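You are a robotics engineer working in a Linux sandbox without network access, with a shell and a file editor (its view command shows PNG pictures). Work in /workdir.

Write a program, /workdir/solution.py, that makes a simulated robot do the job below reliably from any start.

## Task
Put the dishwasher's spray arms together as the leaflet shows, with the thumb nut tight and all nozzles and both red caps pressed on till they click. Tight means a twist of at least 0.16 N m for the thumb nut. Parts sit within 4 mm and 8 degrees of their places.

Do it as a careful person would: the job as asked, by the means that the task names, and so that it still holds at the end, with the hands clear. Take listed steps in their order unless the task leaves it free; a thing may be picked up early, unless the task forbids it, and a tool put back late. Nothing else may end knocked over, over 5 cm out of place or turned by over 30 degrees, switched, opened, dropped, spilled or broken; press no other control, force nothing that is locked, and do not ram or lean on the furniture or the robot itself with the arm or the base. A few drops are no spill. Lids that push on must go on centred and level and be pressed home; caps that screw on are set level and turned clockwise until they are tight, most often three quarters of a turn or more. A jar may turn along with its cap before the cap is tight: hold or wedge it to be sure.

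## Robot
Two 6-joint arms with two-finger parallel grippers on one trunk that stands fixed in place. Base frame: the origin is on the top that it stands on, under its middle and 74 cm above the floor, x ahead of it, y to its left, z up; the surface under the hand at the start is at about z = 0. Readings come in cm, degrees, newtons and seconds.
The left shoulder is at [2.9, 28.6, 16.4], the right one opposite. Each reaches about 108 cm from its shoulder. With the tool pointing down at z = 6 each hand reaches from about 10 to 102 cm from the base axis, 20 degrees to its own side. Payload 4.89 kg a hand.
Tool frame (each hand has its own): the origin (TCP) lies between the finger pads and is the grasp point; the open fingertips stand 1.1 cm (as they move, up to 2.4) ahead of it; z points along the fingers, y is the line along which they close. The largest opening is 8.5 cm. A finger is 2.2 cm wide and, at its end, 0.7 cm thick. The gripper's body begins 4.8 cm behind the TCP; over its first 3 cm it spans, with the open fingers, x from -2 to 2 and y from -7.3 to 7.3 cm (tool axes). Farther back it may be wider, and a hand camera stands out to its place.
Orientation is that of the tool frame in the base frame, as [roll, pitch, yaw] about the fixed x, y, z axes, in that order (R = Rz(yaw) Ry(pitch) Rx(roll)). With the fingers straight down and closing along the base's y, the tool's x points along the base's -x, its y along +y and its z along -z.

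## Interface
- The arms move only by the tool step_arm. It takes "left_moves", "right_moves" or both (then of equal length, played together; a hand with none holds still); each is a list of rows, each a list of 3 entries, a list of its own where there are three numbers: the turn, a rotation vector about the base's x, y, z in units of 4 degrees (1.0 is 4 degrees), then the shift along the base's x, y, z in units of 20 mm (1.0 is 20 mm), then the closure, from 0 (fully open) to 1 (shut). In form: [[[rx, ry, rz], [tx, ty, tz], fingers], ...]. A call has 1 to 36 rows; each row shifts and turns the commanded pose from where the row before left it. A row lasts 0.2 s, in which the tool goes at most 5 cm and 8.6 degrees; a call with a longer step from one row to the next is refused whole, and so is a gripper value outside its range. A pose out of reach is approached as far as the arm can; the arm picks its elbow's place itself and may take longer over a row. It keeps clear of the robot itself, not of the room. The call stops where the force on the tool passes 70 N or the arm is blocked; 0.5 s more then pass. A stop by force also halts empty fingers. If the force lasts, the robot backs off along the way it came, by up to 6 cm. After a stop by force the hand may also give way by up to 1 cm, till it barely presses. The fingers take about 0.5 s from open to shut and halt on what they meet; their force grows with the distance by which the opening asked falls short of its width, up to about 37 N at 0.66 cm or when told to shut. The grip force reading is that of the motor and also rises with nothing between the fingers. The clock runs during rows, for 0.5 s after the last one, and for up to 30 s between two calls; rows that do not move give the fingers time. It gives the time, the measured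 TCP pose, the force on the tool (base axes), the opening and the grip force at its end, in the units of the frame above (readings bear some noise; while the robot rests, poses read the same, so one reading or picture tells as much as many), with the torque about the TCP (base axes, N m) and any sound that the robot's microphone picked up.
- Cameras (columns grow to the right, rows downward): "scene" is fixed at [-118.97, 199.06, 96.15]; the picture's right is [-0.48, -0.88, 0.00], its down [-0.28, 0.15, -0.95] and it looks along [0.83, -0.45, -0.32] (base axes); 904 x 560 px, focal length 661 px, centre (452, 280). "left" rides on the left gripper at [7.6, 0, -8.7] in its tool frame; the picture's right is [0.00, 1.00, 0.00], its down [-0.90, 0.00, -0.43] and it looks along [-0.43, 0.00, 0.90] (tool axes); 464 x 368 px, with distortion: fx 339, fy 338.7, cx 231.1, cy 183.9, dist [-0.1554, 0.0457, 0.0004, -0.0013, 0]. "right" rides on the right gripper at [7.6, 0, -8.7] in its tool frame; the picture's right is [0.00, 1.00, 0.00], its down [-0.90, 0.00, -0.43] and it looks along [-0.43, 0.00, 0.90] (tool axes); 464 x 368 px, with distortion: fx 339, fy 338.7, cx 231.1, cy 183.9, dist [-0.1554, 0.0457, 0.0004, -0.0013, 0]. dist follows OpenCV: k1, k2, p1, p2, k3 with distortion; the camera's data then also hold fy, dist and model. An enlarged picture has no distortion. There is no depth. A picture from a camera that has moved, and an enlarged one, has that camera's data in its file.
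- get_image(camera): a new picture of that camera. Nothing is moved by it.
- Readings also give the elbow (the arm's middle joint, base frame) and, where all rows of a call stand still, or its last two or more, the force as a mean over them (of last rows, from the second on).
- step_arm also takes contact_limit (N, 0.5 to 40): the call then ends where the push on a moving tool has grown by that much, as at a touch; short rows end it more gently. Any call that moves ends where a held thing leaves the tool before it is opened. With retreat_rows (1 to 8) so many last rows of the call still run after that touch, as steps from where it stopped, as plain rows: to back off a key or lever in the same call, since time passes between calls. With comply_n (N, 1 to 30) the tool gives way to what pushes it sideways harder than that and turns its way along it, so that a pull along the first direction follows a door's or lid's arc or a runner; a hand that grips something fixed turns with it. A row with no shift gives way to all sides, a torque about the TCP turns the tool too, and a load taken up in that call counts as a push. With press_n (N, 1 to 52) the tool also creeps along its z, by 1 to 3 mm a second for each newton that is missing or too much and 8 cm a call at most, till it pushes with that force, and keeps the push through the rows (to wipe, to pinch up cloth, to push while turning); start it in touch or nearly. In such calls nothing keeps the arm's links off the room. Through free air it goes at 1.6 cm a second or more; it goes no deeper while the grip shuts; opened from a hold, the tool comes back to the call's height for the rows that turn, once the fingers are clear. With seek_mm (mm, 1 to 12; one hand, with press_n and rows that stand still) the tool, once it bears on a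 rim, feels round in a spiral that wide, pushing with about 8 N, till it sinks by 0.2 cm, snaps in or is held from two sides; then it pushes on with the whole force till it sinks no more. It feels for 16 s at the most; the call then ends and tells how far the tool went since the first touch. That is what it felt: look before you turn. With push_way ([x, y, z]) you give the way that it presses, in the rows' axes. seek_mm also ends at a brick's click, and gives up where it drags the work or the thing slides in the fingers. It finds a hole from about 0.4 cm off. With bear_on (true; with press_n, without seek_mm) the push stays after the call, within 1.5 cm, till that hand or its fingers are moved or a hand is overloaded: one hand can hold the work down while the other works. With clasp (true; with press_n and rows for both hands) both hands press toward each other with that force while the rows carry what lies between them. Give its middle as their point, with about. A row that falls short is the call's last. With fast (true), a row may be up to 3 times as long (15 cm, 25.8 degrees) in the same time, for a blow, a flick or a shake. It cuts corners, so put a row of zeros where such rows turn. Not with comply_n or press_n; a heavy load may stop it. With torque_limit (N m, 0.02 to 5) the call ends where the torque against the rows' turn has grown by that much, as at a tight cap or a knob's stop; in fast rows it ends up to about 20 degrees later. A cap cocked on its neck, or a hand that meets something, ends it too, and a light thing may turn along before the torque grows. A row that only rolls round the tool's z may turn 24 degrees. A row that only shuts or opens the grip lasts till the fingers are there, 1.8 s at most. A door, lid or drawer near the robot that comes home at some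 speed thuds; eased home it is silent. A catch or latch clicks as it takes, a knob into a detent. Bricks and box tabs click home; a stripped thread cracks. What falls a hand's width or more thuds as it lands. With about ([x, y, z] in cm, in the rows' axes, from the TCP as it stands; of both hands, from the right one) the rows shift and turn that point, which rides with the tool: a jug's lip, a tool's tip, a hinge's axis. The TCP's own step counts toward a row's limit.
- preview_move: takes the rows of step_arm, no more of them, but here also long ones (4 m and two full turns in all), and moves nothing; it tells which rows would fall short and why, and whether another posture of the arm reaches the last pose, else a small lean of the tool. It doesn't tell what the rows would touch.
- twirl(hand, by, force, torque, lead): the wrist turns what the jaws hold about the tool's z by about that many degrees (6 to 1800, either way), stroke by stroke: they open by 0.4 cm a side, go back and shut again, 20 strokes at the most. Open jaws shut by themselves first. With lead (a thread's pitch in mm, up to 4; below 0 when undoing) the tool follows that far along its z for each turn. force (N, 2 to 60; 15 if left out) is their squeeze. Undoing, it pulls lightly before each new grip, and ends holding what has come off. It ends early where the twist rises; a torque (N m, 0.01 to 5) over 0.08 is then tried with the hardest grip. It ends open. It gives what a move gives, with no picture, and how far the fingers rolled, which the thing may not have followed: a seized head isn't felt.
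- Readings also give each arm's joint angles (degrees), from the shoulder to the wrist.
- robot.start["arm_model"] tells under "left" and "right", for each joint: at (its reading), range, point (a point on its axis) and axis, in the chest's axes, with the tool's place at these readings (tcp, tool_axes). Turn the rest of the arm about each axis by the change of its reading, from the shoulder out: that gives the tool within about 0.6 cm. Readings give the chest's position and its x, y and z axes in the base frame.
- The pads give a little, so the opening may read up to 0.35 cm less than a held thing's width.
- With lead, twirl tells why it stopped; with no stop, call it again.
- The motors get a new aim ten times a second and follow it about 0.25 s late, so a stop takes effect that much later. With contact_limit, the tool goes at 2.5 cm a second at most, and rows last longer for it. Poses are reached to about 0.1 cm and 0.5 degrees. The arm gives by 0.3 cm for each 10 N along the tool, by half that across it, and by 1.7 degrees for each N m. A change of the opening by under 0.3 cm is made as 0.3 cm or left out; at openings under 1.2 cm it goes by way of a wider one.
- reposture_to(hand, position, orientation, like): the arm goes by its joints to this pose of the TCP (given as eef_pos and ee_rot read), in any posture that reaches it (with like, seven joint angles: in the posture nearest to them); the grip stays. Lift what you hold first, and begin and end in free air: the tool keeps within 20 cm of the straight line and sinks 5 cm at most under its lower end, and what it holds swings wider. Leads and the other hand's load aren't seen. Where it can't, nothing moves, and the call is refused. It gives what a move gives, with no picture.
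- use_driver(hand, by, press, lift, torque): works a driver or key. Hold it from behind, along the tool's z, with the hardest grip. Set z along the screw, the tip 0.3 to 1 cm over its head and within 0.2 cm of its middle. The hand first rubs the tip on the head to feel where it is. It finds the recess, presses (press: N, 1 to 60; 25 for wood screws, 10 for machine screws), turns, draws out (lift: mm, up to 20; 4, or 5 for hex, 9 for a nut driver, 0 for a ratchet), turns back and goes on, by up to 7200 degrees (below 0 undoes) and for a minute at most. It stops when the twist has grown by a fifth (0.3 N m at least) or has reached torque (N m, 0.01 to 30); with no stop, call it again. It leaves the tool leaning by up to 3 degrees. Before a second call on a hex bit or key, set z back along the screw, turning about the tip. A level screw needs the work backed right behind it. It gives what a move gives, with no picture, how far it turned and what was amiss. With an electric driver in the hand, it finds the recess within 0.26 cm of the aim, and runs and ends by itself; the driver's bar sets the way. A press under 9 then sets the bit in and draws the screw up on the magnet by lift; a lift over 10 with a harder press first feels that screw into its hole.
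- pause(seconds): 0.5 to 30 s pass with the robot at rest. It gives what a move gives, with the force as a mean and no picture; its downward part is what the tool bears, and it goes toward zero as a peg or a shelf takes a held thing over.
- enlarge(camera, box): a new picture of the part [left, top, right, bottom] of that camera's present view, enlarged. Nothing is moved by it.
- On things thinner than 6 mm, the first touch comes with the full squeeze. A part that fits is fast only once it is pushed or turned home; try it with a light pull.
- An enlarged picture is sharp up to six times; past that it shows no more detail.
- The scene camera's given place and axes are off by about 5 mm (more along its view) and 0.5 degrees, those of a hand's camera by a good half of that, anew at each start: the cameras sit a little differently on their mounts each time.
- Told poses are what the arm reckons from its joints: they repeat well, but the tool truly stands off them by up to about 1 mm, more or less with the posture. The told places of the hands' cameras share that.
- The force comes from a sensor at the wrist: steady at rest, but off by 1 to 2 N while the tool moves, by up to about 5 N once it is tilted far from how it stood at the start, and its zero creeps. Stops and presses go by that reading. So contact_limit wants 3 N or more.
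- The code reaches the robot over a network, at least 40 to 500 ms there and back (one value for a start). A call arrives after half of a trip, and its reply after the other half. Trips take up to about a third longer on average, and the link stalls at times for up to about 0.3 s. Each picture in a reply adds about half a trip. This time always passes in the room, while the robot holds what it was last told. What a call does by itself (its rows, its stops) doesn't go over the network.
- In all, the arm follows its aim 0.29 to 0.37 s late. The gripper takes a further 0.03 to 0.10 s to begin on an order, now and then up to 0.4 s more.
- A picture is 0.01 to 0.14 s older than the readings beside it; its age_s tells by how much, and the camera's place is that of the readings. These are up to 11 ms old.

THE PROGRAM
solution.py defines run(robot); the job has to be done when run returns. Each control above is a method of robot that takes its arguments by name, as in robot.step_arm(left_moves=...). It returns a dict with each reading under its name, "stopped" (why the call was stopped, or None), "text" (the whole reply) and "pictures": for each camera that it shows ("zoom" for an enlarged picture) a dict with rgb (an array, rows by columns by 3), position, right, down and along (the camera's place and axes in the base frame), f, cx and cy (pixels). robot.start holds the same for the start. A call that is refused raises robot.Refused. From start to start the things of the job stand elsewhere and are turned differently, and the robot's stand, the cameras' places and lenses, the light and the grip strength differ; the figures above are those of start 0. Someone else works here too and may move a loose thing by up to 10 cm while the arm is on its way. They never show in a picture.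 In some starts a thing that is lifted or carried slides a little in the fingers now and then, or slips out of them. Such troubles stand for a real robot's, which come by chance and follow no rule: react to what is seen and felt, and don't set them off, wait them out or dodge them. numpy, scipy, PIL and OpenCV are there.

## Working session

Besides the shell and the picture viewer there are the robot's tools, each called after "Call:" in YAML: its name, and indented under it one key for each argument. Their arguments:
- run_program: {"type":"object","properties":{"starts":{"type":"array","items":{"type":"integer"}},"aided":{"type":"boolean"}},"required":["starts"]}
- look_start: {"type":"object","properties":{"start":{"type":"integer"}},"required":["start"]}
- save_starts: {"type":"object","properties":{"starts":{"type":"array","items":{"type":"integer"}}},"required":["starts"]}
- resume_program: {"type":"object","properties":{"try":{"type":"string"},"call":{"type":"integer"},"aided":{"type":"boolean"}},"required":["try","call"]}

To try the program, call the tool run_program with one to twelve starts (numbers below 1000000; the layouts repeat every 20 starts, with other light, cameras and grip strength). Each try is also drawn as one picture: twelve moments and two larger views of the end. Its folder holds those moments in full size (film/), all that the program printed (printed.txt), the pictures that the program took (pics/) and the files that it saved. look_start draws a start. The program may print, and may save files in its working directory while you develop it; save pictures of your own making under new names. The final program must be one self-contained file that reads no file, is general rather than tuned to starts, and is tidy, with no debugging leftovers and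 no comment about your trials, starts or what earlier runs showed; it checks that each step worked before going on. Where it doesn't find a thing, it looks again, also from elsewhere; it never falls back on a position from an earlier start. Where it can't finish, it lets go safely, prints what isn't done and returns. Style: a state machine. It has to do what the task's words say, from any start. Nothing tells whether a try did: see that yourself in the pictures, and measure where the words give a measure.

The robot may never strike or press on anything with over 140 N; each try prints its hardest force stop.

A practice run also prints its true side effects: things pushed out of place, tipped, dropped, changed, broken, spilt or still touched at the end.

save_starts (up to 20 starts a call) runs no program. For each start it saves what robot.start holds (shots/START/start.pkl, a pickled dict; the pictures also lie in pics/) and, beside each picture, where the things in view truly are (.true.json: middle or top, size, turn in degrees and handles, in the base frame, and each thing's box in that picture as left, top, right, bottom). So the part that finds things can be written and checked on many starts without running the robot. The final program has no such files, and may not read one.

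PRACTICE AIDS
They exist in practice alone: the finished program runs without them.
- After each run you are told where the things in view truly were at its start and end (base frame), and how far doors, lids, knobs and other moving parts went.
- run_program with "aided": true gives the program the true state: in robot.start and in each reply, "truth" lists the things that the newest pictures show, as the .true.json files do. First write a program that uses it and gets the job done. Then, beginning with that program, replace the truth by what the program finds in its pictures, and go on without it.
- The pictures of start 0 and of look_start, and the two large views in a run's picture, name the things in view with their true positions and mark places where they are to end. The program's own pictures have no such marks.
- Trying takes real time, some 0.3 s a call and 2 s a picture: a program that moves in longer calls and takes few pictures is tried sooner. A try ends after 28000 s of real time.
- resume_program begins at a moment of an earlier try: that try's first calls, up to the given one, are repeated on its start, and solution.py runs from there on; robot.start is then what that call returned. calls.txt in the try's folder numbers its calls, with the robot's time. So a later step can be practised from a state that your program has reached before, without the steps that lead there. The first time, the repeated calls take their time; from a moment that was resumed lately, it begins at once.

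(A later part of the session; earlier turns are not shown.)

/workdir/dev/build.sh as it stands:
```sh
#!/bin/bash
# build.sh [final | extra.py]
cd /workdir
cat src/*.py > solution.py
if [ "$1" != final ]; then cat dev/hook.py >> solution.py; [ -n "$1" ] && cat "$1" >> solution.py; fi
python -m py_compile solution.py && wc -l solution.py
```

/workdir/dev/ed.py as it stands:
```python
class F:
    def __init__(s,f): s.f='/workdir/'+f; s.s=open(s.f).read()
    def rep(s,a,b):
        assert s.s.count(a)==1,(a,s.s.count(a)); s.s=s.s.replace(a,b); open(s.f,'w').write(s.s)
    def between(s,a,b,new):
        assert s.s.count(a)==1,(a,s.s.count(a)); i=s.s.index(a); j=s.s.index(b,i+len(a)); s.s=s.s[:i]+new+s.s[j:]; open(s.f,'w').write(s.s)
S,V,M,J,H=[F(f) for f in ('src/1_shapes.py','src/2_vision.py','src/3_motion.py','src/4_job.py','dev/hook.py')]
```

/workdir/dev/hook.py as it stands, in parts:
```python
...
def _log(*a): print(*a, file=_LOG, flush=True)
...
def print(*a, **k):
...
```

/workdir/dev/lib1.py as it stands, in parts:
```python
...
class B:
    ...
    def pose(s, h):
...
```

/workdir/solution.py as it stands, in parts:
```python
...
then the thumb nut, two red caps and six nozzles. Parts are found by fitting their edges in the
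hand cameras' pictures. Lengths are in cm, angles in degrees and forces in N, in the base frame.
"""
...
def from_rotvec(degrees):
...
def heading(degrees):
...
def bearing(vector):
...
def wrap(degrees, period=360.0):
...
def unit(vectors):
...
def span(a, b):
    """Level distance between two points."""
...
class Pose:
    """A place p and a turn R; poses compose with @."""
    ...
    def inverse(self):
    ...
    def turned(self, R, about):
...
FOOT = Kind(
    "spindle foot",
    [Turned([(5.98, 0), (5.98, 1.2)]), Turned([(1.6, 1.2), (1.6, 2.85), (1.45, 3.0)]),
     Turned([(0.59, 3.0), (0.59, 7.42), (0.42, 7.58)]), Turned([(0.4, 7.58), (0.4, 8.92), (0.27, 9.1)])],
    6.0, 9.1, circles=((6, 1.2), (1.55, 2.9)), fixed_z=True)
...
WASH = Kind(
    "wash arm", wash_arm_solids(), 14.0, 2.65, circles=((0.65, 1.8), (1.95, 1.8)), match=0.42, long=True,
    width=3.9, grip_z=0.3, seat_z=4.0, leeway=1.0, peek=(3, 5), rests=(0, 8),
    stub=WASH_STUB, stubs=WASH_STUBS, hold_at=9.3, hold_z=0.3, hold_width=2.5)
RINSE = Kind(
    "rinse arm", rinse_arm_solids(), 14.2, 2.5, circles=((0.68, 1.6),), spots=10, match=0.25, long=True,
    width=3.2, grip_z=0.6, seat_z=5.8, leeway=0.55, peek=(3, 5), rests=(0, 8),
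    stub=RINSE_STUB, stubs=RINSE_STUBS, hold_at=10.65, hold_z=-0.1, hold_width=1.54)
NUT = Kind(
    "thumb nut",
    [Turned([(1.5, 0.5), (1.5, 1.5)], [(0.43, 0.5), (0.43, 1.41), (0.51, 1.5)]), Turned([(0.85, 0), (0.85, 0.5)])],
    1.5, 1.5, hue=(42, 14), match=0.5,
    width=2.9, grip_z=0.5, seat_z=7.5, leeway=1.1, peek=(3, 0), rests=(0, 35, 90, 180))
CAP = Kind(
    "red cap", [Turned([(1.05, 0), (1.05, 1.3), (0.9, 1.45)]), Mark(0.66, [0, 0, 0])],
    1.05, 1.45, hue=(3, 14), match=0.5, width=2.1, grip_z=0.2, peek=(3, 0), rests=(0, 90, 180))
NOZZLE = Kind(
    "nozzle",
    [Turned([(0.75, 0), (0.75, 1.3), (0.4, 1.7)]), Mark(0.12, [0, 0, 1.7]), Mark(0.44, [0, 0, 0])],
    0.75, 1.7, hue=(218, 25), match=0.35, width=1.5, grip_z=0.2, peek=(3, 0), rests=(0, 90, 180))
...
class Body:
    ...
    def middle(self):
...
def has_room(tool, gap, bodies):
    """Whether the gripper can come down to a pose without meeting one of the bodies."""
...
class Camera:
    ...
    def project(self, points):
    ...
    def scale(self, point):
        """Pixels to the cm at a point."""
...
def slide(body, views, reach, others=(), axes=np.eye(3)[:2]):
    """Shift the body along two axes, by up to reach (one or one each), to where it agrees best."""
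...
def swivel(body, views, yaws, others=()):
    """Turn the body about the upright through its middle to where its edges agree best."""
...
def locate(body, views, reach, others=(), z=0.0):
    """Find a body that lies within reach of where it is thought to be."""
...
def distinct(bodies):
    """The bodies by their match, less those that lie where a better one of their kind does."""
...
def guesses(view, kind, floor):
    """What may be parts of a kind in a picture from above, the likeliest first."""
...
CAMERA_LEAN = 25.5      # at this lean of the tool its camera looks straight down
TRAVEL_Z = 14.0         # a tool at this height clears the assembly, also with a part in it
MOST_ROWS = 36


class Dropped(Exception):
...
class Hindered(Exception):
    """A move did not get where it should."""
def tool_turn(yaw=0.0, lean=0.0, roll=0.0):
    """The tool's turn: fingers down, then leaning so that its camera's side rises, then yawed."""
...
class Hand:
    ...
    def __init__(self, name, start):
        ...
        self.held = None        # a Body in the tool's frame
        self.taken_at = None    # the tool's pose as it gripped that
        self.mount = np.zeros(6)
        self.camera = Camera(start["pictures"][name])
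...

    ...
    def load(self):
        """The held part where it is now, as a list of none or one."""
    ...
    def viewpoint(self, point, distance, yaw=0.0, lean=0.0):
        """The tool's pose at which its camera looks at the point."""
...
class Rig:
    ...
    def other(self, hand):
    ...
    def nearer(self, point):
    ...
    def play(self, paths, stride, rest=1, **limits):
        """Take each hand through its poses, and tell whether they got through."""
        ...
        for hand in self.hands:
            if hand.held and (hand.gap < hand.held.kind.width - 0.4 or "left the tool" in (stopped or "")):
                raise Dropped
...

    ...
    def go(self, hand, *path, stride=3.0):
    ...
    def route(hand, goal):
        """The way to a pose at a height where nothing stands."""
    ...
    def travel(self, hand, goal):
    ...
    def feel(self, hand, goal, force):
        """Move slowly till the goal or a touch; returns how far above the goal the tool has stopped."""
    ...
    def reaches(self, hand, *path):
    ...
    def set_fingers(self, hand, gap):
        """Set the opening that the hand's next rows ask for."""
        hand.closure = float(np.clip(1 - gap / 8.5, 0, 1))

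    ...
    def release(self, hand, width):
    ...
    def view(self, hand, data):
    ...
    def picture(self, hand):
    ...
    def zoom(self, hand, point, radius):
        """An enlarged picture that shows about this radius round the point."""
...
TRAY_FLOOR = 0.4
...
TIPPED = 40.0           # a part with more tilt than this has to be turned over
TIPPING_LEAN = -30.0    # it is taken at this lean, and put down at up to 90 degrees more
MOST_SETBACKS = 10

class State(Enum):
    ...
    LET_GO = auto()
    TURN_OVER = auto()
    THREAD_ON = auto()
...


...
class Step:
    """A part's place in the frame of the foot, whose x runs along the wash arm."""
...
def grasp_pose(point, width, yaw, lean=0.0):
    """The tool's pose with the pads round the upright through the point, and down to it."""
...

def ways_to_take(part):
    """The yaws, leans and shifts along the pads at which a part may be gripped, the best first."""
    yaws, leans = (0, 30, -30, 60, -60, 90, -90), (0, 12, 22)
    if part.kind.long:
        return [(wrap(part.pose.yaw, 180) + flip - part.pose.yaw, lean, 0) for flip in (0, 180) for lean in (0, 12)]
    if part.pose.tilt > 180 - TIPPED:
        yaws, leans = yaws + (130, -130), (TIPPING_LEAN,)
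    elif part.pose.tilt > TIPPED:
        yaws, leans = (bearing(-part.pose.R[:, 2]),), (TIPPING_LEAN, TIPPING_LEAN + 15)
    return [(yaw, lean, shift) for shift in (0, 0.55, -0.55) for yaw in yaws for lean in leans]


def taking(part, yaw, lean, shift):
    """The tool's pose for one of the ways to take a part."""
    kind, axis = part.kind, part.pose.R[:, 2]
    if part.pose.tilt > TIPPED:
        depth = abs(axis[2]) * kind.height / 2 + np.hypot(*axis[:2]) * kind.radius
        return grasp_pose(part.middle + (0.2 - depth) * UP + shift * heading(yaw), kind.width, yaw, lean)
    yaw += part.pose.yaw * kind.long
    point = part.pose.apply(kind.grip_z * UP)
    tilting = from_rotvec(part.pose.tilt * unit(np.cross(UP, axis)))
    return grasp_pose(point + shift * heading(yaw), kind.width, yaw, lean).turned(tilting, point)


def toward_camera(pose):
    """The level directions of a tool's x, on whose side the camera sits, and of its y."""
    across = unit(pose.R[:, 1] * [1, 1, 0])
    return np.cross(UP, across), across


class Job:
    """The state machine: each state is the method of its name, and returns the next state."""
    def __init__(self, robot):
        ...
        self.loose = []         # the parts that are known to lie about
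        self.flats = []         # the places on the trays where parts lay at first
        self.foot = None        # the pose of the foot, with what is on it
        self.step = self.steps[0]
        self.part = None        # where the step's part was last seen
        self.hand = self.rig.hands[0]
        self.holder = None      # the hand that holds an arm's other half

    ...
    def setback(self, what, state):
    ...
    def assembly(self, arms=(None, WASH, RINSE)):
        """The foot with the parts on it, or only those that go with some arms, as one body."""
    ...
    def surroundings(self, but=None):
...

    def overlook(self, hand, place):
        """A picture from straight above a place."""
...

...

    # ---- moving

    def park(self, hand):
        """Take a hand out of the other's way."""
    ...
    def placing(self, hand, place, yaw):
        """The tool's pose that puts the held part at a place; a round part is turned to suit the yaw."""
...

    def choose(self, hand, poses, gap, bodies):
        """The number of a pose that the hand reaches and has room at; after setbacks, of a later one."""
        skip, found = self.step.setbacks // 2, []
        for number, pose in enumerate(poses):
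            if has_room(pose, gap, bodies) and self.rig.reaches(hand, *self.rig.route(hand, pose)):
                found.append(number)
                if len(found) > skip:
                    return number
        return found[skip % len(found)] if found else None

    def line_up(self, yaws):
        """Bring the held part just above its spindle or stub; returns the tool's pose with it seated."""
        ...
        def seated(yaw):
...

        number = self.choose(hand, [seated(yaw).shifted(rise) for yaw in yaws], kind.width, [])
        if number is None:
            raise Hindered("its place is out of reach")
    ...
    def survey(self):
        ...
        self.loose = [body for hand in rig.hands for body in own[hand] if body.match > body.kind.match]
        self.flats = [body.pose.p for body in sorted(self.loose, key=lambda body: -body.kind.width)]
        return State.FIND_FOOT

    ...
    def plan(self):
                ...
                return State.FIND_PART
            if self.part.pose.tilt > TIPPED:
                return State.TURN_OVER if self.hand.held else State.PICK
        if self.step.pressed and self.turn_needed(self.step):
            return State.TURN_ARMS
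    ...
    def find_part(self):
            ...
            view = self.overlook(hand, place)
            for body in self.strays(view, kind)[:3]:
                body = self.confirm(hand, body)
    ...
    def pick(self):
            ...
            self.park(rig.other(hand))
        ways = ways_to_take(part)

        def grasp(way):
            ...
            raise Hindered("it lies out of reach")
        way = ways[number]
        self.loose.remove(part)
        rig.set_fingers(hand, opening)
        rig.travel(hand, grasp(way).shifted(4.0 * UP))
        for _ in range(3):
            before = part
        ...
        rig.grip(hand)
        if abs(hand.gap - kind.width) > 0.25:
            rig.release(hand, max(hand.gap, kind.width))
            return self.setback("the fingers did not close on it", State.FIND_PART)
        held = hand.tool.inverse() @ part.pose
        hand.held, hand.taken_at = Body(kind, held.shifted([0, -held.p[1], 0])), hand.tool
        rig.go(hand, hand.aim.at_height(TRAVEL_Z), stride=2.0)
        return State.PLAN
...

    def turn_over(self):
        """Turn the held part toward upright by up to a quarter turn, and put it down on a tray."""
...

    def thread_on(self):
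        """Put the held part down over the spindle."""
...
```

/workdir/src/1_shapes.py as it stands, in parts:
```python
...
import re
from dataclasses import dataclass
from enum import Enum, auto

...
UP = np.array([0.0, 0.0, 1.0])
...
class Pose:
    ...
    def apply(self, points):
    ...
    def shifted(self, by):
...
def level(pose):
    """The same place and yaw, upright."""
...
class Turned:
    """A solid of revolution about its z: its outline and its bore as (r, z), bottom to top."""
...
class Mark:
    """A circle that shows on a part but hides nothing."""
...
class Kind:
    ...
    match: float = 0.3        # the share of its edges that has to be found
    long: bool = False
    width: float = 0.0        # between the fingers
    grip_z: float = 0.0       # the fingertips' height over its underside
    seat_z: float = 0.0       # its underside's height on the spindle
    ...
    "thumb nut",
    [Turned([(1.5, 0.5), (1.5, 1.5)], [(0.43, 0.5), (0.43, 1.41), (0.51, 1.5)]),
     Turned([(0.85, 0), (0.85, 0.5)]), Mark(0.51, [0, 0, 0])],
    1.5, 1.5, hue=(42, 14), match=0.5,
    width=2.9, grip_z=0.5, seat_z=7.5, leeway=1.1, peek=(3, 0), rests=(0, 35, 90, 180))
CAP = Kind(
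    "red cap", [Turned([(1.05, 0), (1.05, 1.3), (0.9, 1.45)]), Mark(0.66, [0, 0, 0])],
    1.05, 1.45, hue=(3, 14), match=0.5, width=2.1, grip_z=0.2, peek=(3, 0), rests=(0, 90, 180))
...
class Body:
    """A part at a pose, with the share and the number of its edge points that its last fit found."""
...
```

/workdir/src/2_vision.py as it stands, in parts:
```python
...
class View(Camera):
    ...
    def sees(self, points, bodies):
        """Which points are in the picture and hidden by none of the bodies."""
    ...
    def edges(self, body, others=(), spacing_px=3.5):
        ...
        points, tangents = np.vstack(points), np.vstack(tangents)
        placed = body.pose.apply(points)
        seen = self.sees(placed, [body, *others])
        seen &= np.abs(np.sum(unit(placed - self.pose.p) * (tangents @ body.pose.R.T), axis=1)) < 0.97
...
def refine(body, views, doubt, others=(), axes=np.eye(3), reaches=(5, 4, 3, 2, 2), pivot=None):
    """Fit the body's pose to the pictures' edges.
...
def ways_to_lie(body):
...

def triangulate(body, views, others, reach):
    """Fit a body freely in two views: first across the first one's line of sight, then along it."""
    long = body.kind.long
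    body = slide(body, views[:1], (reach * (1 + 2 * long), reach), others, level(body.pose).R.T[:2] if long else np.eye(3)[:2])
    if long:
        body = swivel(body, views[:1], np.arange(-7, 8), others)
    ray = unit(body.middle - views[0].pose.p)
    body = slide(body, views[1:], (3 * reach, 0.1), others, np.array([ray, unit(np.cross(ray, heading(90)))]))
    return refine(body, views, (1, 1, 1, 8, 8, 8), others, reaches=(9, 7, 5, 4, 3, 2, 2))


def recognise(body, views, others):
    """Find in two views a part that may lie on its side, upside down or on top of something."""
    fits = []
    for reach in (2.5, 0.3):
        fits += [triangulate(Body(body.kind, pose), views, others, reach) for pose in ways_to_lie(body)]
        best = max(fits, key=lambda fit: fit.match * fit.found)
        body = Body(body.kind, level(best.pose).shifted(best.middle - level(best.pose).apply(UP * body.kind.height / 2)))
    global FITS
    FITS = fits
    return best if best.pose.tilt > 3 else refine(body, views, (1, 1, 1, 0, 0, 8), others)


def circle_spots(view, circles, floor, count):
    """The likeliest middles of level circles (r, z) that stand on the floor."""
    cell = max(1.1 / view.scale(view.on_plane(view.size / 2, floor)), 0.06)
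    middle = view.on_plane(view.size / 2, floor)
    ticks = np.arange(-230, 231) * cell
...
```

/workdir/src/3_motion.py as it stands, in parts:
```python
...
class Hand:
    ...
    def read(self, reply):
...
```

View /tmp/m.png

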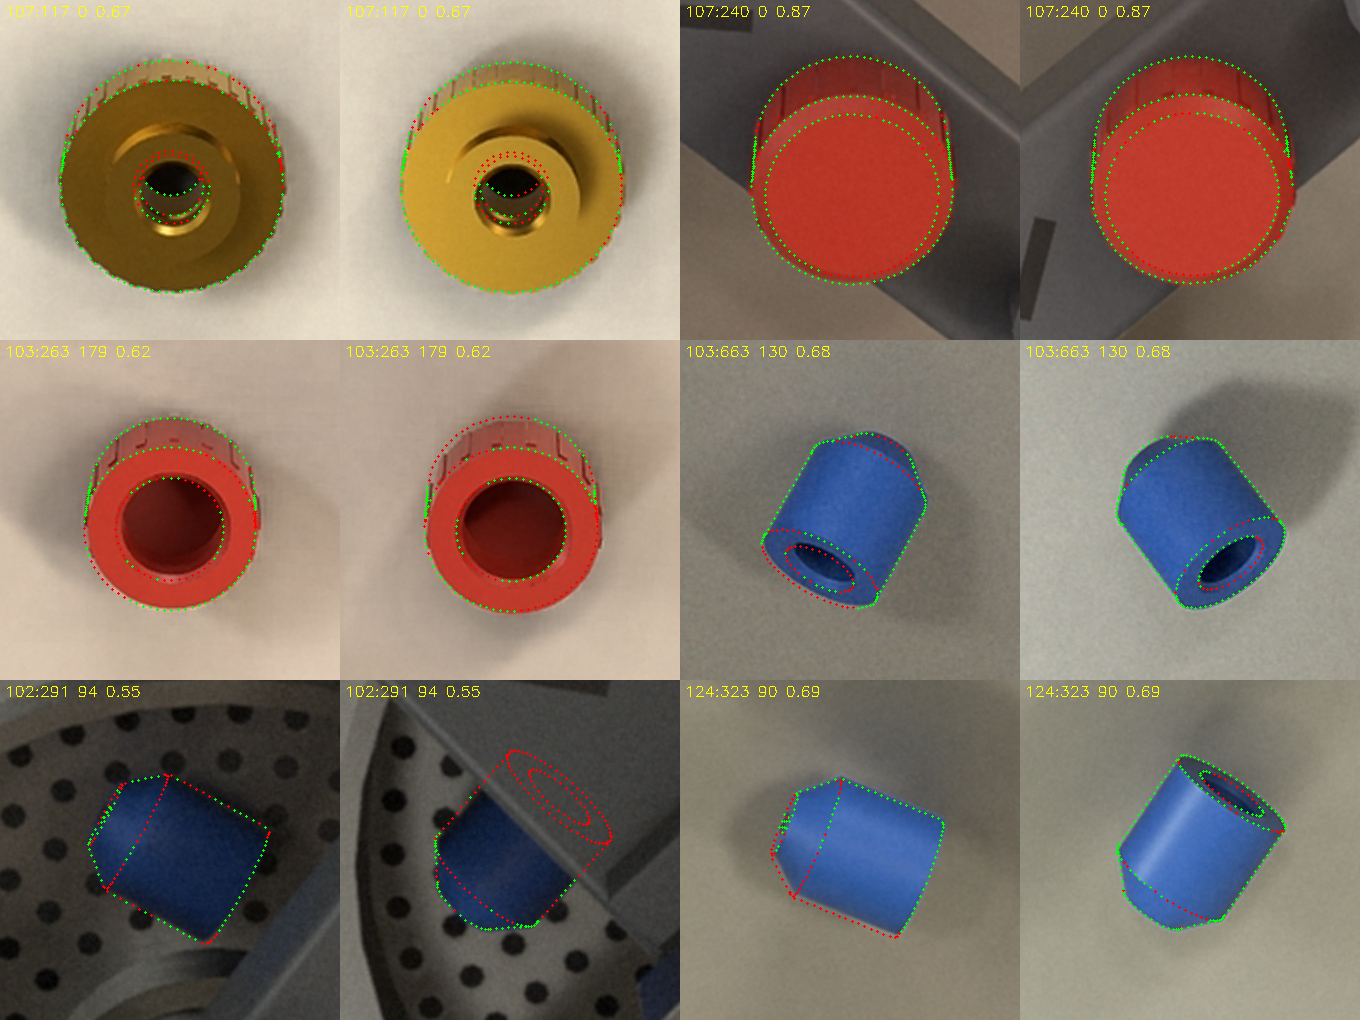

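```bash
cd /workdir && cat > /tmp/e.py <<'E'
exec(open('/workdir/dev/ed.py').read())
S.rep('''    [Turned([(1.5, 0.5), (1.5, 1.5)], [(0.43, 0.5), (0.43, 1.41), (0.51, 1.5)]),
     Turned([(0.85, 0), (0.85, 0.5)]), Mark(0.51, [0, 0, 0])],
''','''    [Turned([(0.87, 0), (0.87, 0.5), (1.5, 0.501), (1.5, 1.5)], [(0.51, 0), (0.43, 0.09), (0.43, 1.41), (0.51, 1.5)])],
''')
S.rep('''[Turned([(1.05, 0), (1.05, 1.3), (0.9, 1.45)]), Mark(0.66, [0, 0, 0])],''','''[Turned([(1.05, 0), (1.05, 1.3), (0.9, 1.45)], [(0.72, 0), (0.62, 0.1), (0.62, 1.1), (0, 1.101)])],''')
E
python /tmp/e.py; python dev/rec.py 'runs/019*' nut cap; python dev/recshow.py all | grep -v none;  python dev/rec.py 'runs/019*' arm; python dev/recshow.py all
```

```text
24 cpu 3.3247052617499997
101 194 thumb n 0 OK | good   1/0.82/390 | bad  18/0.51/215 178/0.47/316
101 207 thumb n 0 OK | good   1/0.82/391 | bad  13/0.49/215 179/0.47/323
101 221 thumb n 0 OK | good   2/0.74/354 | bad  19/0.47/199 177/0.47/321
101 235 thumb n 0 OK | good   1/0.82/390 | bad  18/0.49/210 178/0.49/330
101 250 thumb n 0 OK | good   1/0.83/392 | bad  18/0.51/218 178/0.47/321
101 265 thumb n 0 OK | good   1/0.81/385 | bad  12/0.50/217 179/0.47/323
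103 263 red cap 180 OK | good 178/0.56/301 | bad   3/0.47/199
103 290 red cap 90 OK | good  90/0.69/307 | bad  93/0.52/189
107 117 thumb n 180 OK | good 179/0.67/452 | bad   1/0.64/302
107 240 red cap 0 OK | good   1/0.85/413 | bad 179/0.48/300
107 271 red cap 87 OK | good  87/0.81/273 | bad  91/0.48/154   2/0.43/178
124 103 thumb n 0 OK | good   1/0.68/325 | bad  15/0.51/218 177/0.45/299
126 189 red cap 0 OK | good   1/0.65/272 | bad 180/0.38/204
126 222 red cap 180 OK | good 179/0.74/399 | bad   1/0.64/268
126 245 red cap 90 OK | good  90/0.73/328 | bad   5/0.45/174   0/0.44/186
126 277 red cap 90 OK | good  90/0.74/333 | bad   3/0.47/198
126 309 red cap 0 OK | good   1/0.68/284 | bad 179/0.39/212
127 225 red cap 0 OK | good   2/0.60/250 | bad 179/0.39/209
127 248 red cap 0 OK | good   1/0.57/238 | bad 177/0.36/193
42 cpu 4.4358282135
100 118 wash ar 90 OK | good  89/0.66/580 | bad 101/0.53/458
100 122 wash ar none BAD | good - | bad  11/0.14/147
100 129 wash ar none BAD | good - | bad  77/0.60/546
100 133 wash ar 90 OK | good  89/0.78/645 | bad 103/0.66/552
100 140 wash ar 90 OK | good  89/0.67/611 | bad  91/0.54/510
100 150 wash ar 90 BAD | good - | bad 175/0.41/255  86/0.41/337
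100 156 wash ar none BAD | good - | bad  80/0.53/431  80/0.53/436
100 160 wash ar 90 OK | good  89/0.67/639 | bad 100/0.52/485
100 169 wash ar none BAD | good - | bad  96/0.31/289
101 160 rinse a 0 OK | good   2/0.47/555 | bad 174/0.52/316
102 85 rinse a 0 BAD | good - | bad 166/0.42/226  99/0.39/332
103 144 rinse a 0 OK | good   1/0.51/617 | bad 177/0.49/301  13/0.36/435
103 158 rinse a none BAD | good - | bad 170/0.29/164  98/0.26/229
103 162 rinse a none BAD | good - | bad 163/0.17/65  13/0.12/122
103 166 rinse a none BAD | good - | bad 175/0.15/86  13/0.12/136
103 172 rinse a 0 BAD | good - | bad 173/0.49/284  13/0.45/524
104 106 wash ar 0 OK | good   2/0.61/677 | bad 174/0.67/482
104 149 rinse a 116 BAD | good - | bad  78/0.31/242  16/0.25/318
104 153 rinse a none BAD | good - | bad 171/0.41/33 176/0.37/235
104 157 rinse a none BAD | good - | bad 176/0.17/90  85/0.16/154
104 163 rinse a 116 BAD | good - | bad 161/0.51/285
106 87 rinse a 87 BAD | good - | bad 104/0.50/357
106 91 rinse a none BAD | good - | bad 177/0.41/108
106 95 rinse a none BAD | good - | bad  86/0.15/125  12/0.12/156
106 102 rinse a 87 BAD | good - | bad 172/0.29/158  85/0.27/182
106 106 rinse a none BAD | good - | bad 167/0.15/81  10/0.13/132
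106 110 rinse a none BAD | good - | bad 172/0.14/73 177/0.14/82
106 117 rinse a none BAD | good - | bad  97/0.24/183
106 121 rinse a 87 BAD | good - | bad 104/0.57/435
106 125 rinse a none BAD | good - | bad 164/0.14/83   8/0.11/130
106 132 rinse a 87 OK | good  87/0.45/500 | bad 163/0.44/295  93/0.39/348
106 136 rinse a none BAD | good - | bad 169/0.09/52  17/0.07/76
106 140 rinse a none BAD | good - | bad 169/0.15/88
106 146 rinse a 87 BAD | good - | bad 100/0.56/431 104/0.55/444
106 155 rinse a 112 BAD | good - | bad 160/0.50/275  20/0.37/459
106 171 rinse a 112 BAD | good - | bad 167/0.46/284
106 188 rinse a 112 BAD | good - | bad 167/0.47/277
106 199 rinse a 108 BAD | good  98/0.36/304 | bad 159/0.66/374
107 85 rinse a 0 BAD | good  10/0.34/376 | bad 176/0.52/271  88/0.42/352
125 108 wash ar 0 OK | good   4/0.71/798 | bad 172/0.66/487
125 133 wash ar 0 OK | good   1/0.77/884   1/0.77/886 | bad 179/0.82/593
126 100 rinse a 0 BAD | good   9/0.34/405 | bad 177/0.46/267  96/0.41/357
```

```bash
cd /workdir && python dev/recov.py 4 102:85 126:100 103:172 106:121 104:149 100:129
```

```text
(no output)
```

View /tmp/m.png

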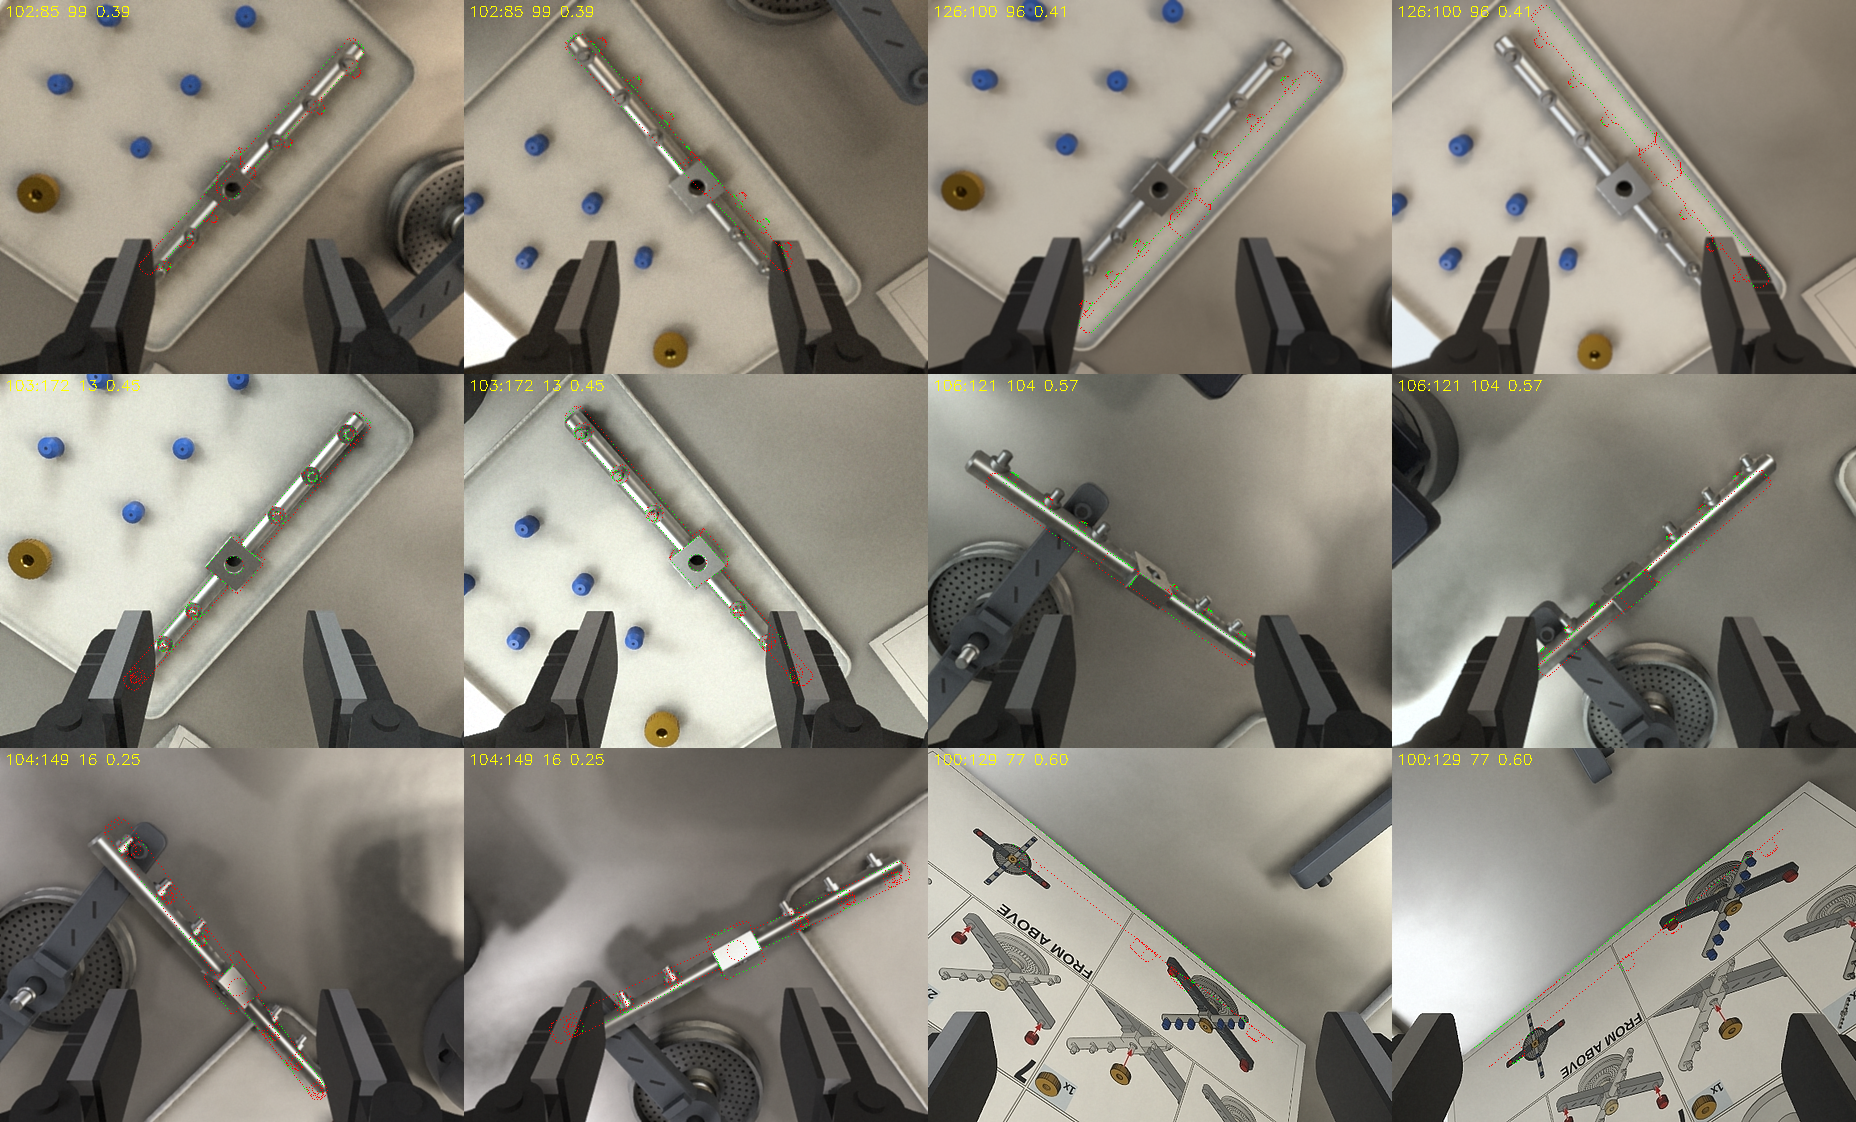

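```bash
cd /workdir && cat > /tmp/e.py <<'E'
exec(open('/workdir/dev/ed.py').read())
S.rep('from dataclasses import dataclass\n','from dataclasses import dataclass, replace\n')
S.rep('''    long: bool = False
''','''    long: bool = False
    lengthwise: int = 1       # of the edge points that run along its x, one in so many is fitted
''')
V.rep('''        placed = body.pose.apply(points)
        seen = self.sees(''','''        kept = (np.abs(tangents[:, 0]) < 0.9) | (np.arange(len(points)) % body.kind.lengthwise == 0)
        points, tangents = points[kept], tangents[kept]
        placed = body.pose.apply(points)
        seen = self.sees(''')
V.between('def recognise(','def circle_spots','''def recognise(body, views, others):
    """Find in two views a part that may lie on its side, upside down or on top of something."""
    kind, fits = body.kind, []
    telling = replace(kind, lengthwise=5 if kind.long else 1)
    for reach in (2.5, 0.3):
        fits += [triangulate(Body(telling, pose), views, others, reach) for pose in ways_to_lie(body)]
        best = max(fits, key=lambda fit: fit.match * fit.found)
        body = Body(kind, level(best.pose).shifted(best.middle - level(best.pose).apply(UP * kind.height / 2)))
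    global FITS
    FITS = fits
    return replace(best, kind=kind) if best.pose.tilt > 3 else refine(body, views, (1, 1, 1, 0, 0, 8), others)


''')
E
python /tmp/e.py; python dev/rec.py 'runs/019*' arm; python dev/recshow.py all | cut -c1-100
```

```text
42 cpu 3.0601755953571423
100 118 wash ar 90 OK | good  89/0.62/244 | bad 100/0.37/132  91/0.36/141
100 122 wash ar none BAD | good - | bad   4/0.22/113
100 129 wash ar none BAD | good - | bad 103/0.60/250
100 133 wash ar 90 OK | good  90/0.66/243 | bad 103/0.48/175
100 140 wash ar 90 OK | good  90/0.61/251 | bad  90/0.36/166
100 150 wash ar 90 BAD | good - | bad  85/0.35/163
100 156 wash ar none BAD | good - | bad  80/0.49/166 100/0.48/194
100 160 wash ar 90 OK | good  89/0.63/281 | bad 100/0.43/180
100 169 wash ar none BAD | good - | bad  96/0.31/134  94/0.31/141
101 160 rinse a 0 OK | good   1/0.41/275 | bad 176/0.40/92  13/0.28/196
102 85 rinse a 0 OK | good   2/0.36/247 | bad 170/0.37/103  10/0.25/178
103 144 rinse a 0 OK | good   1/0.47/313 | bad 176/0.44/104  14/0.30/211
103 158 rinse a none BAD | good - | bad 167/0.25/51  80/0.20/129
103 162 rinse a none BAD | good - | bad 164/0.31/48
103 166 rinse a none BAD | good - | bad 168/0.31/65
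103 172 rinse a 0 OK | good   0/0.46/304 | bad 169/0.48/130  13/0.32/235
104 106 wash ar 0 OK | good   1/0.61/351 | bad 178/0.63/165
104 149 rinse a 116 BAD | good - | bad 170/0.34/83  78/0.25/118
104 153 rinse a none BAD | good - | bad 175/0.36/86  95/0.30/113
104 157 rinse a none BAD | good - | bad 165/0.20/42  94/0.14/78
104 163 rinse a 116 BAD | good - | bad 166/0.38/92 100/0.33/166
106 87 rinse a 87 BAD | good - | bad 103/0.47/196
106 91 rinse a none BAD | good - | bad 175/0.39/101
106 95 rinse a none BAD | good - | bad  91/0.16/84
106 102 rinse a 87 OK | good  86/0.32/225 | bad 173/0.26/78  97/0.22/128
106 106 rinse a none BAD | good - | bad 168/0.29/66
106 110 rinse a none BAD | good - | bad 179/0.20/50
106 117 rinse a none BAD | good - | bad 170/0.20/60  11/0.14/116
106 121 rinse a 87 BAD | good - | bad 166/0.34/85 101/0.29/127
106 125 rinse a none BAD | good - | bad 168/0.28/48
106 132 rinse a 87 OK | good  90/0.27/169 | bad 164/0.34/97  93/0.28/136
106 136 rinse a none BAD | good - | bad 168/0.19/49   3/0.17/100
106 140 rinse a none BAD | good - | bad 168/0.12/25  91/0.12/68
106 146 rinse a 87 OK | good  86/0.39/274 | bad 105/0.34/184
106 155 rinse a 112 OK | good 109/0.58/278 | bad 168/0.36/96  96/0.33/179
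106 171 rinse a 112 BAD | good - | bad 163/0.49/123  97/0.41/202
106 188 rinse a 112 BAD | good - | bad  96/0.38/156
106 199 rinse a 108 OK | good  98/0.48/222 | bad 166/0.47/109  97/0.35/167
107 85 rinse a 0 OK | good   4/0.37/235 | bad 175/0.41/86  93/0.35/156
125 108 wash ar 0 OK | good   1/0.67/395 | bad 177/0.67/183
125 133 wash ar 0 OK | good   1/0.72/425 | bad 179/0.78/216
126 100 rinse a 0 OK | good   2/0.39/267 | bad 166/0.40/116  91/0.35/146
```

```bash
cd /workdir && cat > /tmp/e.py <<'E'
exec(open('/workdir/dev/ed.py').read())
V.between('def triangulate(','def circle_spots','''def triangulate(body, views, others, reach):
    """Fit a body freely in two views: first across the first one's line of sight, then along it."""
    if body.kind.long:
        body = slide(body, views[:1], (3 * reach, reach), others, level(body.pose).R.T[:2])
        body = swivel(body, views[:1], np.arange(-7, 8), others)
    else:
        body = slide(body, views[:1], reach, others)
    ray = unit(body.middle - views[0].pose.p)
    body = slide(body, views[1:], (3 * reach, 0.1), others, np.array([ray, unit(np.cross(ray, heading(90)))]))
    return refine(body, views, (1, 1, 1, 8, 8, 8), others, reaches=(9, 7, 5, 4, 3, 2, 2))


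def recognise(body, views, others):
    """Find in two views a part that may lie on its side, upside down or on top of something."""
    kind, fits = body.kind, []
    telling = replace(kind, lengthwise=5 if kind.long else 1)
    for reach in (2.5, 0.3):
        fits += [triangulate(Body(telling, pose), views, others, reach) for pose in ways_to_lie(body)]
        best = max(fits, key=lambda fit: fit.match * fit.found * (0.4 < fit.middle[2] < FOOT.height + 1))
        body = Body(kind, Pose(best.middle - UP * kind.height / 2, level(best.pose).R))
    global FITS
    FITS = fits
    upright = refine(Body(telling, body.pose), views, (1, 1, 1, 0, 0, 8), others)
    return replace(upright if upright.match > 0.9 * best.match and best.pose.tilt < 6 else best, kind=kind)


''')
M.rep('''        self.taken_at = None    # the tool's pose as it gripped that
''','''        self.taken_at = None    # the tool's pose and its opening as it gripped that
        self.taken_gap = 0.0
''')
M.rep("hand.gap < hand.held.kind.width - 0.4","hand.gap < hand.taken_gap - 0.4")
J.rep('''TIPPING_LEAN = -30.0    # it is taken at this lean, and put down at up to 90 degrees more
''','''LEAST_LEAN, MOST_LEAN, MOST_ROLL = -30.0, 60.0, 45.0    # of the tool, as it turns a part over
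HUB_MIDDLE = 0.85
''')
J.rep("    TURN_OVER = auto()","    LAY_DOWN = auto()")
J.between('def ways_to_take(','def toward_camera','''def ways_to_take(part):
    """The yaws, leans and shifts along the pads at which a part may be gripped, the best first."""
    yaws, leans, shifts = (0, 30, -30, 60, -60, 90, -90), (0, 12, 22), (0, 0.55, -0.55)
    if part.kind.long:
        yaws = [wrap(part.pose.yaw, 180) + flip - part.pose.yaw for flip in (0, 180)]
        leans, shifts = (0, 12), (0, 3.5, -3.5)
    elif part.pose.tilt > 180 - TIPPED:
        yaws, leans = yaws + (130, -130), (LEAST_LEAN,)
    elif part.pose.tilt > TIPPED:
        yaws, leans = (bearing(-part.pose.R[:, 2]),), (LEAST_LEAN, LEAST_LEAN + 15, 0)
    return [(yaw, lean, shift) for shift in shifts for yaw in yaws for lean in leans]


def taking(part, yaw, lean, shift):
    """The tool's pose for one of the ways to take a part."""
    kind, pose = part.kind, part.pose
    if kind.long:
        rolled = 90 * round(bearing(pose.R[2, :0:-1]) / 90)
        pose = pose.turned(from_rotvec(-rolled * pose.R[:, 0]), pose.apply(HUB_MIDDLE * UP))
        yaw += pose.yaw
    elif pose.tilt > TIPPED:
        depth = abs(pose.R[2, 2]) * kind.height / 2 + np.hypot(*pose.R[:2, 2]) * kind.radius
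        return grasp_pose(part.middle + (0.2 - depth) * UP + shift * heading(yaw), kind.width, yaw, lean)
    point = pose.apply(kind.grip_z * UP)
    tilting = from_rotvec(pose.tilt * unit(np.cross(UP, pose.R[:, 2])))
    return grasp_pose(point + shift * heading(yaw), kind.width, yaw, lean).turned(tilting, point)


''')
J.rep('''        self.flats = []         # the places on the trays where parts lay at first
''','''        self.homes = []         # the parts as they lay at first
''')
J.rep('''        self.hand = self.rig.hands[0]
''','''        self.tried = []         # the ways in which taking it has failed
        self.awkward = False    # it is held in a way that doesn't serve to put it in its place
        self.hand = self.rig.hands[0]
''')
J.rep('''        self.flats = [body.pose.p for body in sorted(self.loose, key=lambda body: -body.kind.width)]
''','''        self.homes = sorted(self.loose, key=lambda body: -abs(body.middle[1]))
''')
J.between('    def overlook(','    # ---- moving','''    def look_from(self, hand, pose):
        """Go as near to a viewpoint as the hand can, with empty fingers out of the picture."""
        if not hand.held:
            self.rig.set_fingers(hand, WIDEST)
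        self.rig.play({hand: self.rig.route(hand, pose)}, 4.0)

    def overlook(self, hand, place):
        """A picture from straight above a place."""
        self.park(self.rig.other(hand))
        self.look_from(hand, hand.viewpoint([*place[:2], 0], 44, lean=CAMERA_LEAN))
        return self.rig.picture(hand)

    def confirm(self, hand, body):
        """The body as two close pictures from different sides show it, or None."""
        kind, views = body.kind, []
        facing = wrap(body.pose.yaw, 180) if kind.long and not kind.fixed_z else 0
        for yaw in (45, -45):
            self.look_from(hand, hand.viewpoint(body.middle, 36, facing + yaw, 8))
            views.append(self.rig.zoom(hand, body.middle, min(kind.radius, 10) + 3.5))
        if kind.fixed_z:
            body = locate(locate(body, views[:1], 1.5), views, 0.5)
            return body if body.match > kind.match else None
        body = recognise(body, views, [self.assembly()])
        return body if body.match > max(kind.match, 0.28 if kind.long else 0.45) and body.middle[2] > 0.4 else None

    def strays(self, view, kind, near):
        """What may be parts of a kind in a picture, other than the things whose places are known."""
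        known = [body.middle for body in self.loose] + [self.foot.apply(z * UP) for z in (1, 3)]
        known += [(self.foot @ step.seat).apply(UP) for step in self.steps if step.done and step.kind is kind]
        floors = [TRAY_FLOOR] if kind.hue else [TRAY_FLOOR, 2.0, 4.0]
        found = distinct(body for floor in floors for body in guesses(view, kind, floor))
        found.sort(key=lambda body: 0.01 * span(body.middle, near) - body.match)
        return [body for body in found if (kind.hue or body.match > 0.6 * kind.match)
                and all(span(*view.project([body.middle, point])) > 1.2 * view.scale(point) for point in known)]

''')
J.between('    def choose(','    def line_up','''    def choose(self, hand, poses, gap, bodies):
        """The number of the first pose that the hand reaches and has room at, or None."""
        for number, pose in enumerate(poses):
            if has_room(pose, gap, bodies) and self.rig.reaches(hand, *self.rig.route(hand, pose)):
                return number
        return None

''')
J.rep('''        number = self.choose(hand, [seated(yaw).shifted(rise) for yaw in yaws], kind.width, [])
''','''        yaws = np.roll(yaws, -(step.setbacks // 3))
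        number = self.choose(hand, [seated(yaw).shifted(rise) for yaw in yaws], kind.width, [])
''')
J.rep('''            if self.part.pose.tilt > TIPPED:
                return State.TURN_OVER if self.hand.held else State.PICK
''','''            if self.hand.held and self.awkward:
                return State.LAY_DOWN
            if self.part.pose.tilt > TIPPED:
                return State.PICK
''')
J.rep("self.strays(view, kind)[:3]","self.strays(view, kind, near)[:3]")
J.rep('''        ways = ways_to_take(part)
''','''        ways = sorted(ways_to_take(part), key=lambda way: sum(
            (way == tried) + (abs(wrap(way[0] - tried[0], 180)) < 45) for tried in self.tried))
''')
J.rep('''        way = ways[number]
        self.loose.remove(part)
''','''        way = ways[number]
        self.tried.append(way)
        self.awkward = part.pose.tilt > TIPPED or abs(way[2]) > 1
        self.loose.remove(part)
''')
J.rep('''        if abs(hand.gap - kind.width) > 0.25:
            rig.release(hand, max(hand.gap, kind.width))
            return self.setback("the fingers did not close on it", State.FIND_PART)
        held = hand.tool.inverse() @ part.pose
        hand.held, hand.taken_at = Body(kind, held.shifted([0, -held.p[1], 0])), hand.tool
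''','''        narrowest = RINSE.hold_width if kind.long and self.awkward else kind.width
        if not narrowest - 0.25 < hand.gap < kind.width + 0.25:
            rig.release(hand, max(hand.gap, kind.width))
            return self.setback("the fingers did not close on it", State.FIND_PART)
        held = hand.tool.inverse() @ part.pose
        hand.held, hand.taken_at, hand.taken_gap = Body(kind, held.shifted([0, -held.p[1], 0])), hand.tool, hand.gap
        self.tried = []
''')
J.between('    def turn_over(','    def thread_on','''    def lay_down(self):
        """Turn the held part toward upright as far as the wrist safely can, and lay it on a tray."""
        rig, hand, kind = self.rig, self.hand, self.step.kind
        self.park(rig.other(hand))
        x, y, z = hand.held.pose.R[:, 2]
        homes, poses = [home for home in self.homes if home.kind is kind or not kind.long], []
        homes.sort(key=lambda home: rig.nearer(home.middle) is not hand)
        for home in homes:
            if kind.long:
                R = tool_turn(wrap(home.pose.yaw, 180), 0, np.clip(bearing([-z, y]), -MOST_ROLL, MOST_ROLL))
            else:
                R = tool_turn(20 * np.sign(home.middle[1]), np.clip(bearing([-z, x]), LEAST_LEAN, MOST_LEAN))
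            poses.append(Pose(home.pose.apply(UP) - R @ hand.held.middle, R))
        number = self.choose(hand, [pose.shifted(kind.long * UP) for pose in poses], hand.gap + 1.1, self.surroundings())
        if number is None:
            raise Hindered("there is no room to lay it down")
        rig.travel(hand, poses[number].shifted(4.5 * UP))
        rig.feel(hand, poses[number].shifted(-0.5 * UP), 4)
        rig.go(hand, hand.aim.shifted(0.15 * UP))
        self.part = hand.load[0]
        rig.release(hand, hand.gap)
        rig.go(hand, hand.aim.shifted(-4 * hand.aim.R[:, 2]), stride=1.0)
        return self.setback("it had to be laid down and taken afresh", State.FIND_PART)

''')
M.rep("MOST_ROWS = 36\n","MOST_ROWS = 36\nWIDEST = 8.5\n")
M.rep("1 - gap / 8.5","1 - gap / WIDEST")
E
python /tmp/e.py
cat > dev/toss.py <<'E'
# experiment: parts are dropped on purpose again and again, to practise finding and righting them
import random, dataclasses
Step.pressed = property(lambda self: False)
_T = dict(rng=None, left=None)
_plan = Job.plan
def _next(job):
    k = _T['left'].pop(0) if _T['left'] else None
    job.steps = [Step(k, Pose(), 0.0)] if k else []
    if k: job.step = job.steps[0]; _log('!! NEXT', k.name)
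def _p(self):
    if _T['rng'] is None:
        _T['rng'] = rng = random.Random(str(self.rig.robot.start['pictures']['left']['rgb'].sum()))
        _T['left'] = [WASH, RINSE] * 4 if rng.random() < _ARMS else [NUT, CAP, NOZZLE] * 3
        for kind in (CAP, NOZZLE):
            for b in [b for b in self.loose if b.kind is kind][1:]: b.kind = dataclasses.replace(kind)
        _next(self)
    return _plan(self)
Job.plan = _p
def _t(self):
    rng, hand, rig, kind = _T['rng'], self.hand, self.rig, self.step.kind
    if self.step.setbacks:
        _log('!! RECOVERED', kind.name, self.step.setbacks); print('recovered', kind.name, self.step.setbacks)
        home = next(h for h in self.homes if h.kind is kind)
        tool = self.placing(hand, home.pose, 0)
        rig.travel(hand, tool.shifted(2 * UP)); rig.feel(hand, tool, 4); rig.release(hand, kind.width)
        self.loose.append(Body(kind, home.pose)); _next(self)
        return State.PLAN
    home = next(h for h in self.homes if h.kind is kind)
    if kind.long:
        p = home.middle + [rng.uniform(-3, 3), -hand.side * rng.uniform(-3, 12), 0]
        R = tool_turn(rng.uniform(-25, 25), rng.uniform(-5, 5), rng.choice([-1, 1]) * rng.uniform(20, 45)); z = rng.uniform(12, 16)
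    else:
        p = home.middle + [rng.uniform(-3, 3), -hand.side * rng.uniform(0, 8), 0]
        R = tool_turn(rng.uniform(-25, 25), rng.uniform(25, 55)); z = rng.uniform(6, 12)
    rig.travel(hand, Pose([p[0], p[1], z], R)); _log('   DROP', kind.name)
    raise Dropped
Job.thread_on = _t
_finish = Job.finish
def _f(self):
    if self.steps:
        print('FAILED', self.step.kind.name); _log('!! FAILED'); kind = self.step.kind
        _T['left'] = [k for k in _T['left'] if k is not kind]
        if not self.hand.held:
            _next(self); return State.PLAN
    return _finish(self)
Job.finish = _f
_sb = Job.setback
def _s(self, what, state):
    _log('!!', self.step.kind.name, what); self.step.setbacks += 1
    return state if self.step.setbacks <= 7 else State.FINISH
Job.setback = _s
_ARMS = 0.42
E
sed -i "s/    return b\n    return g\nrecognise//" dev/hook.py; dev/build.sh dev/toss.py; grep -n "flats\|TIPPING\|turn_over" solution.py
```

```text
1789 solution.py
```

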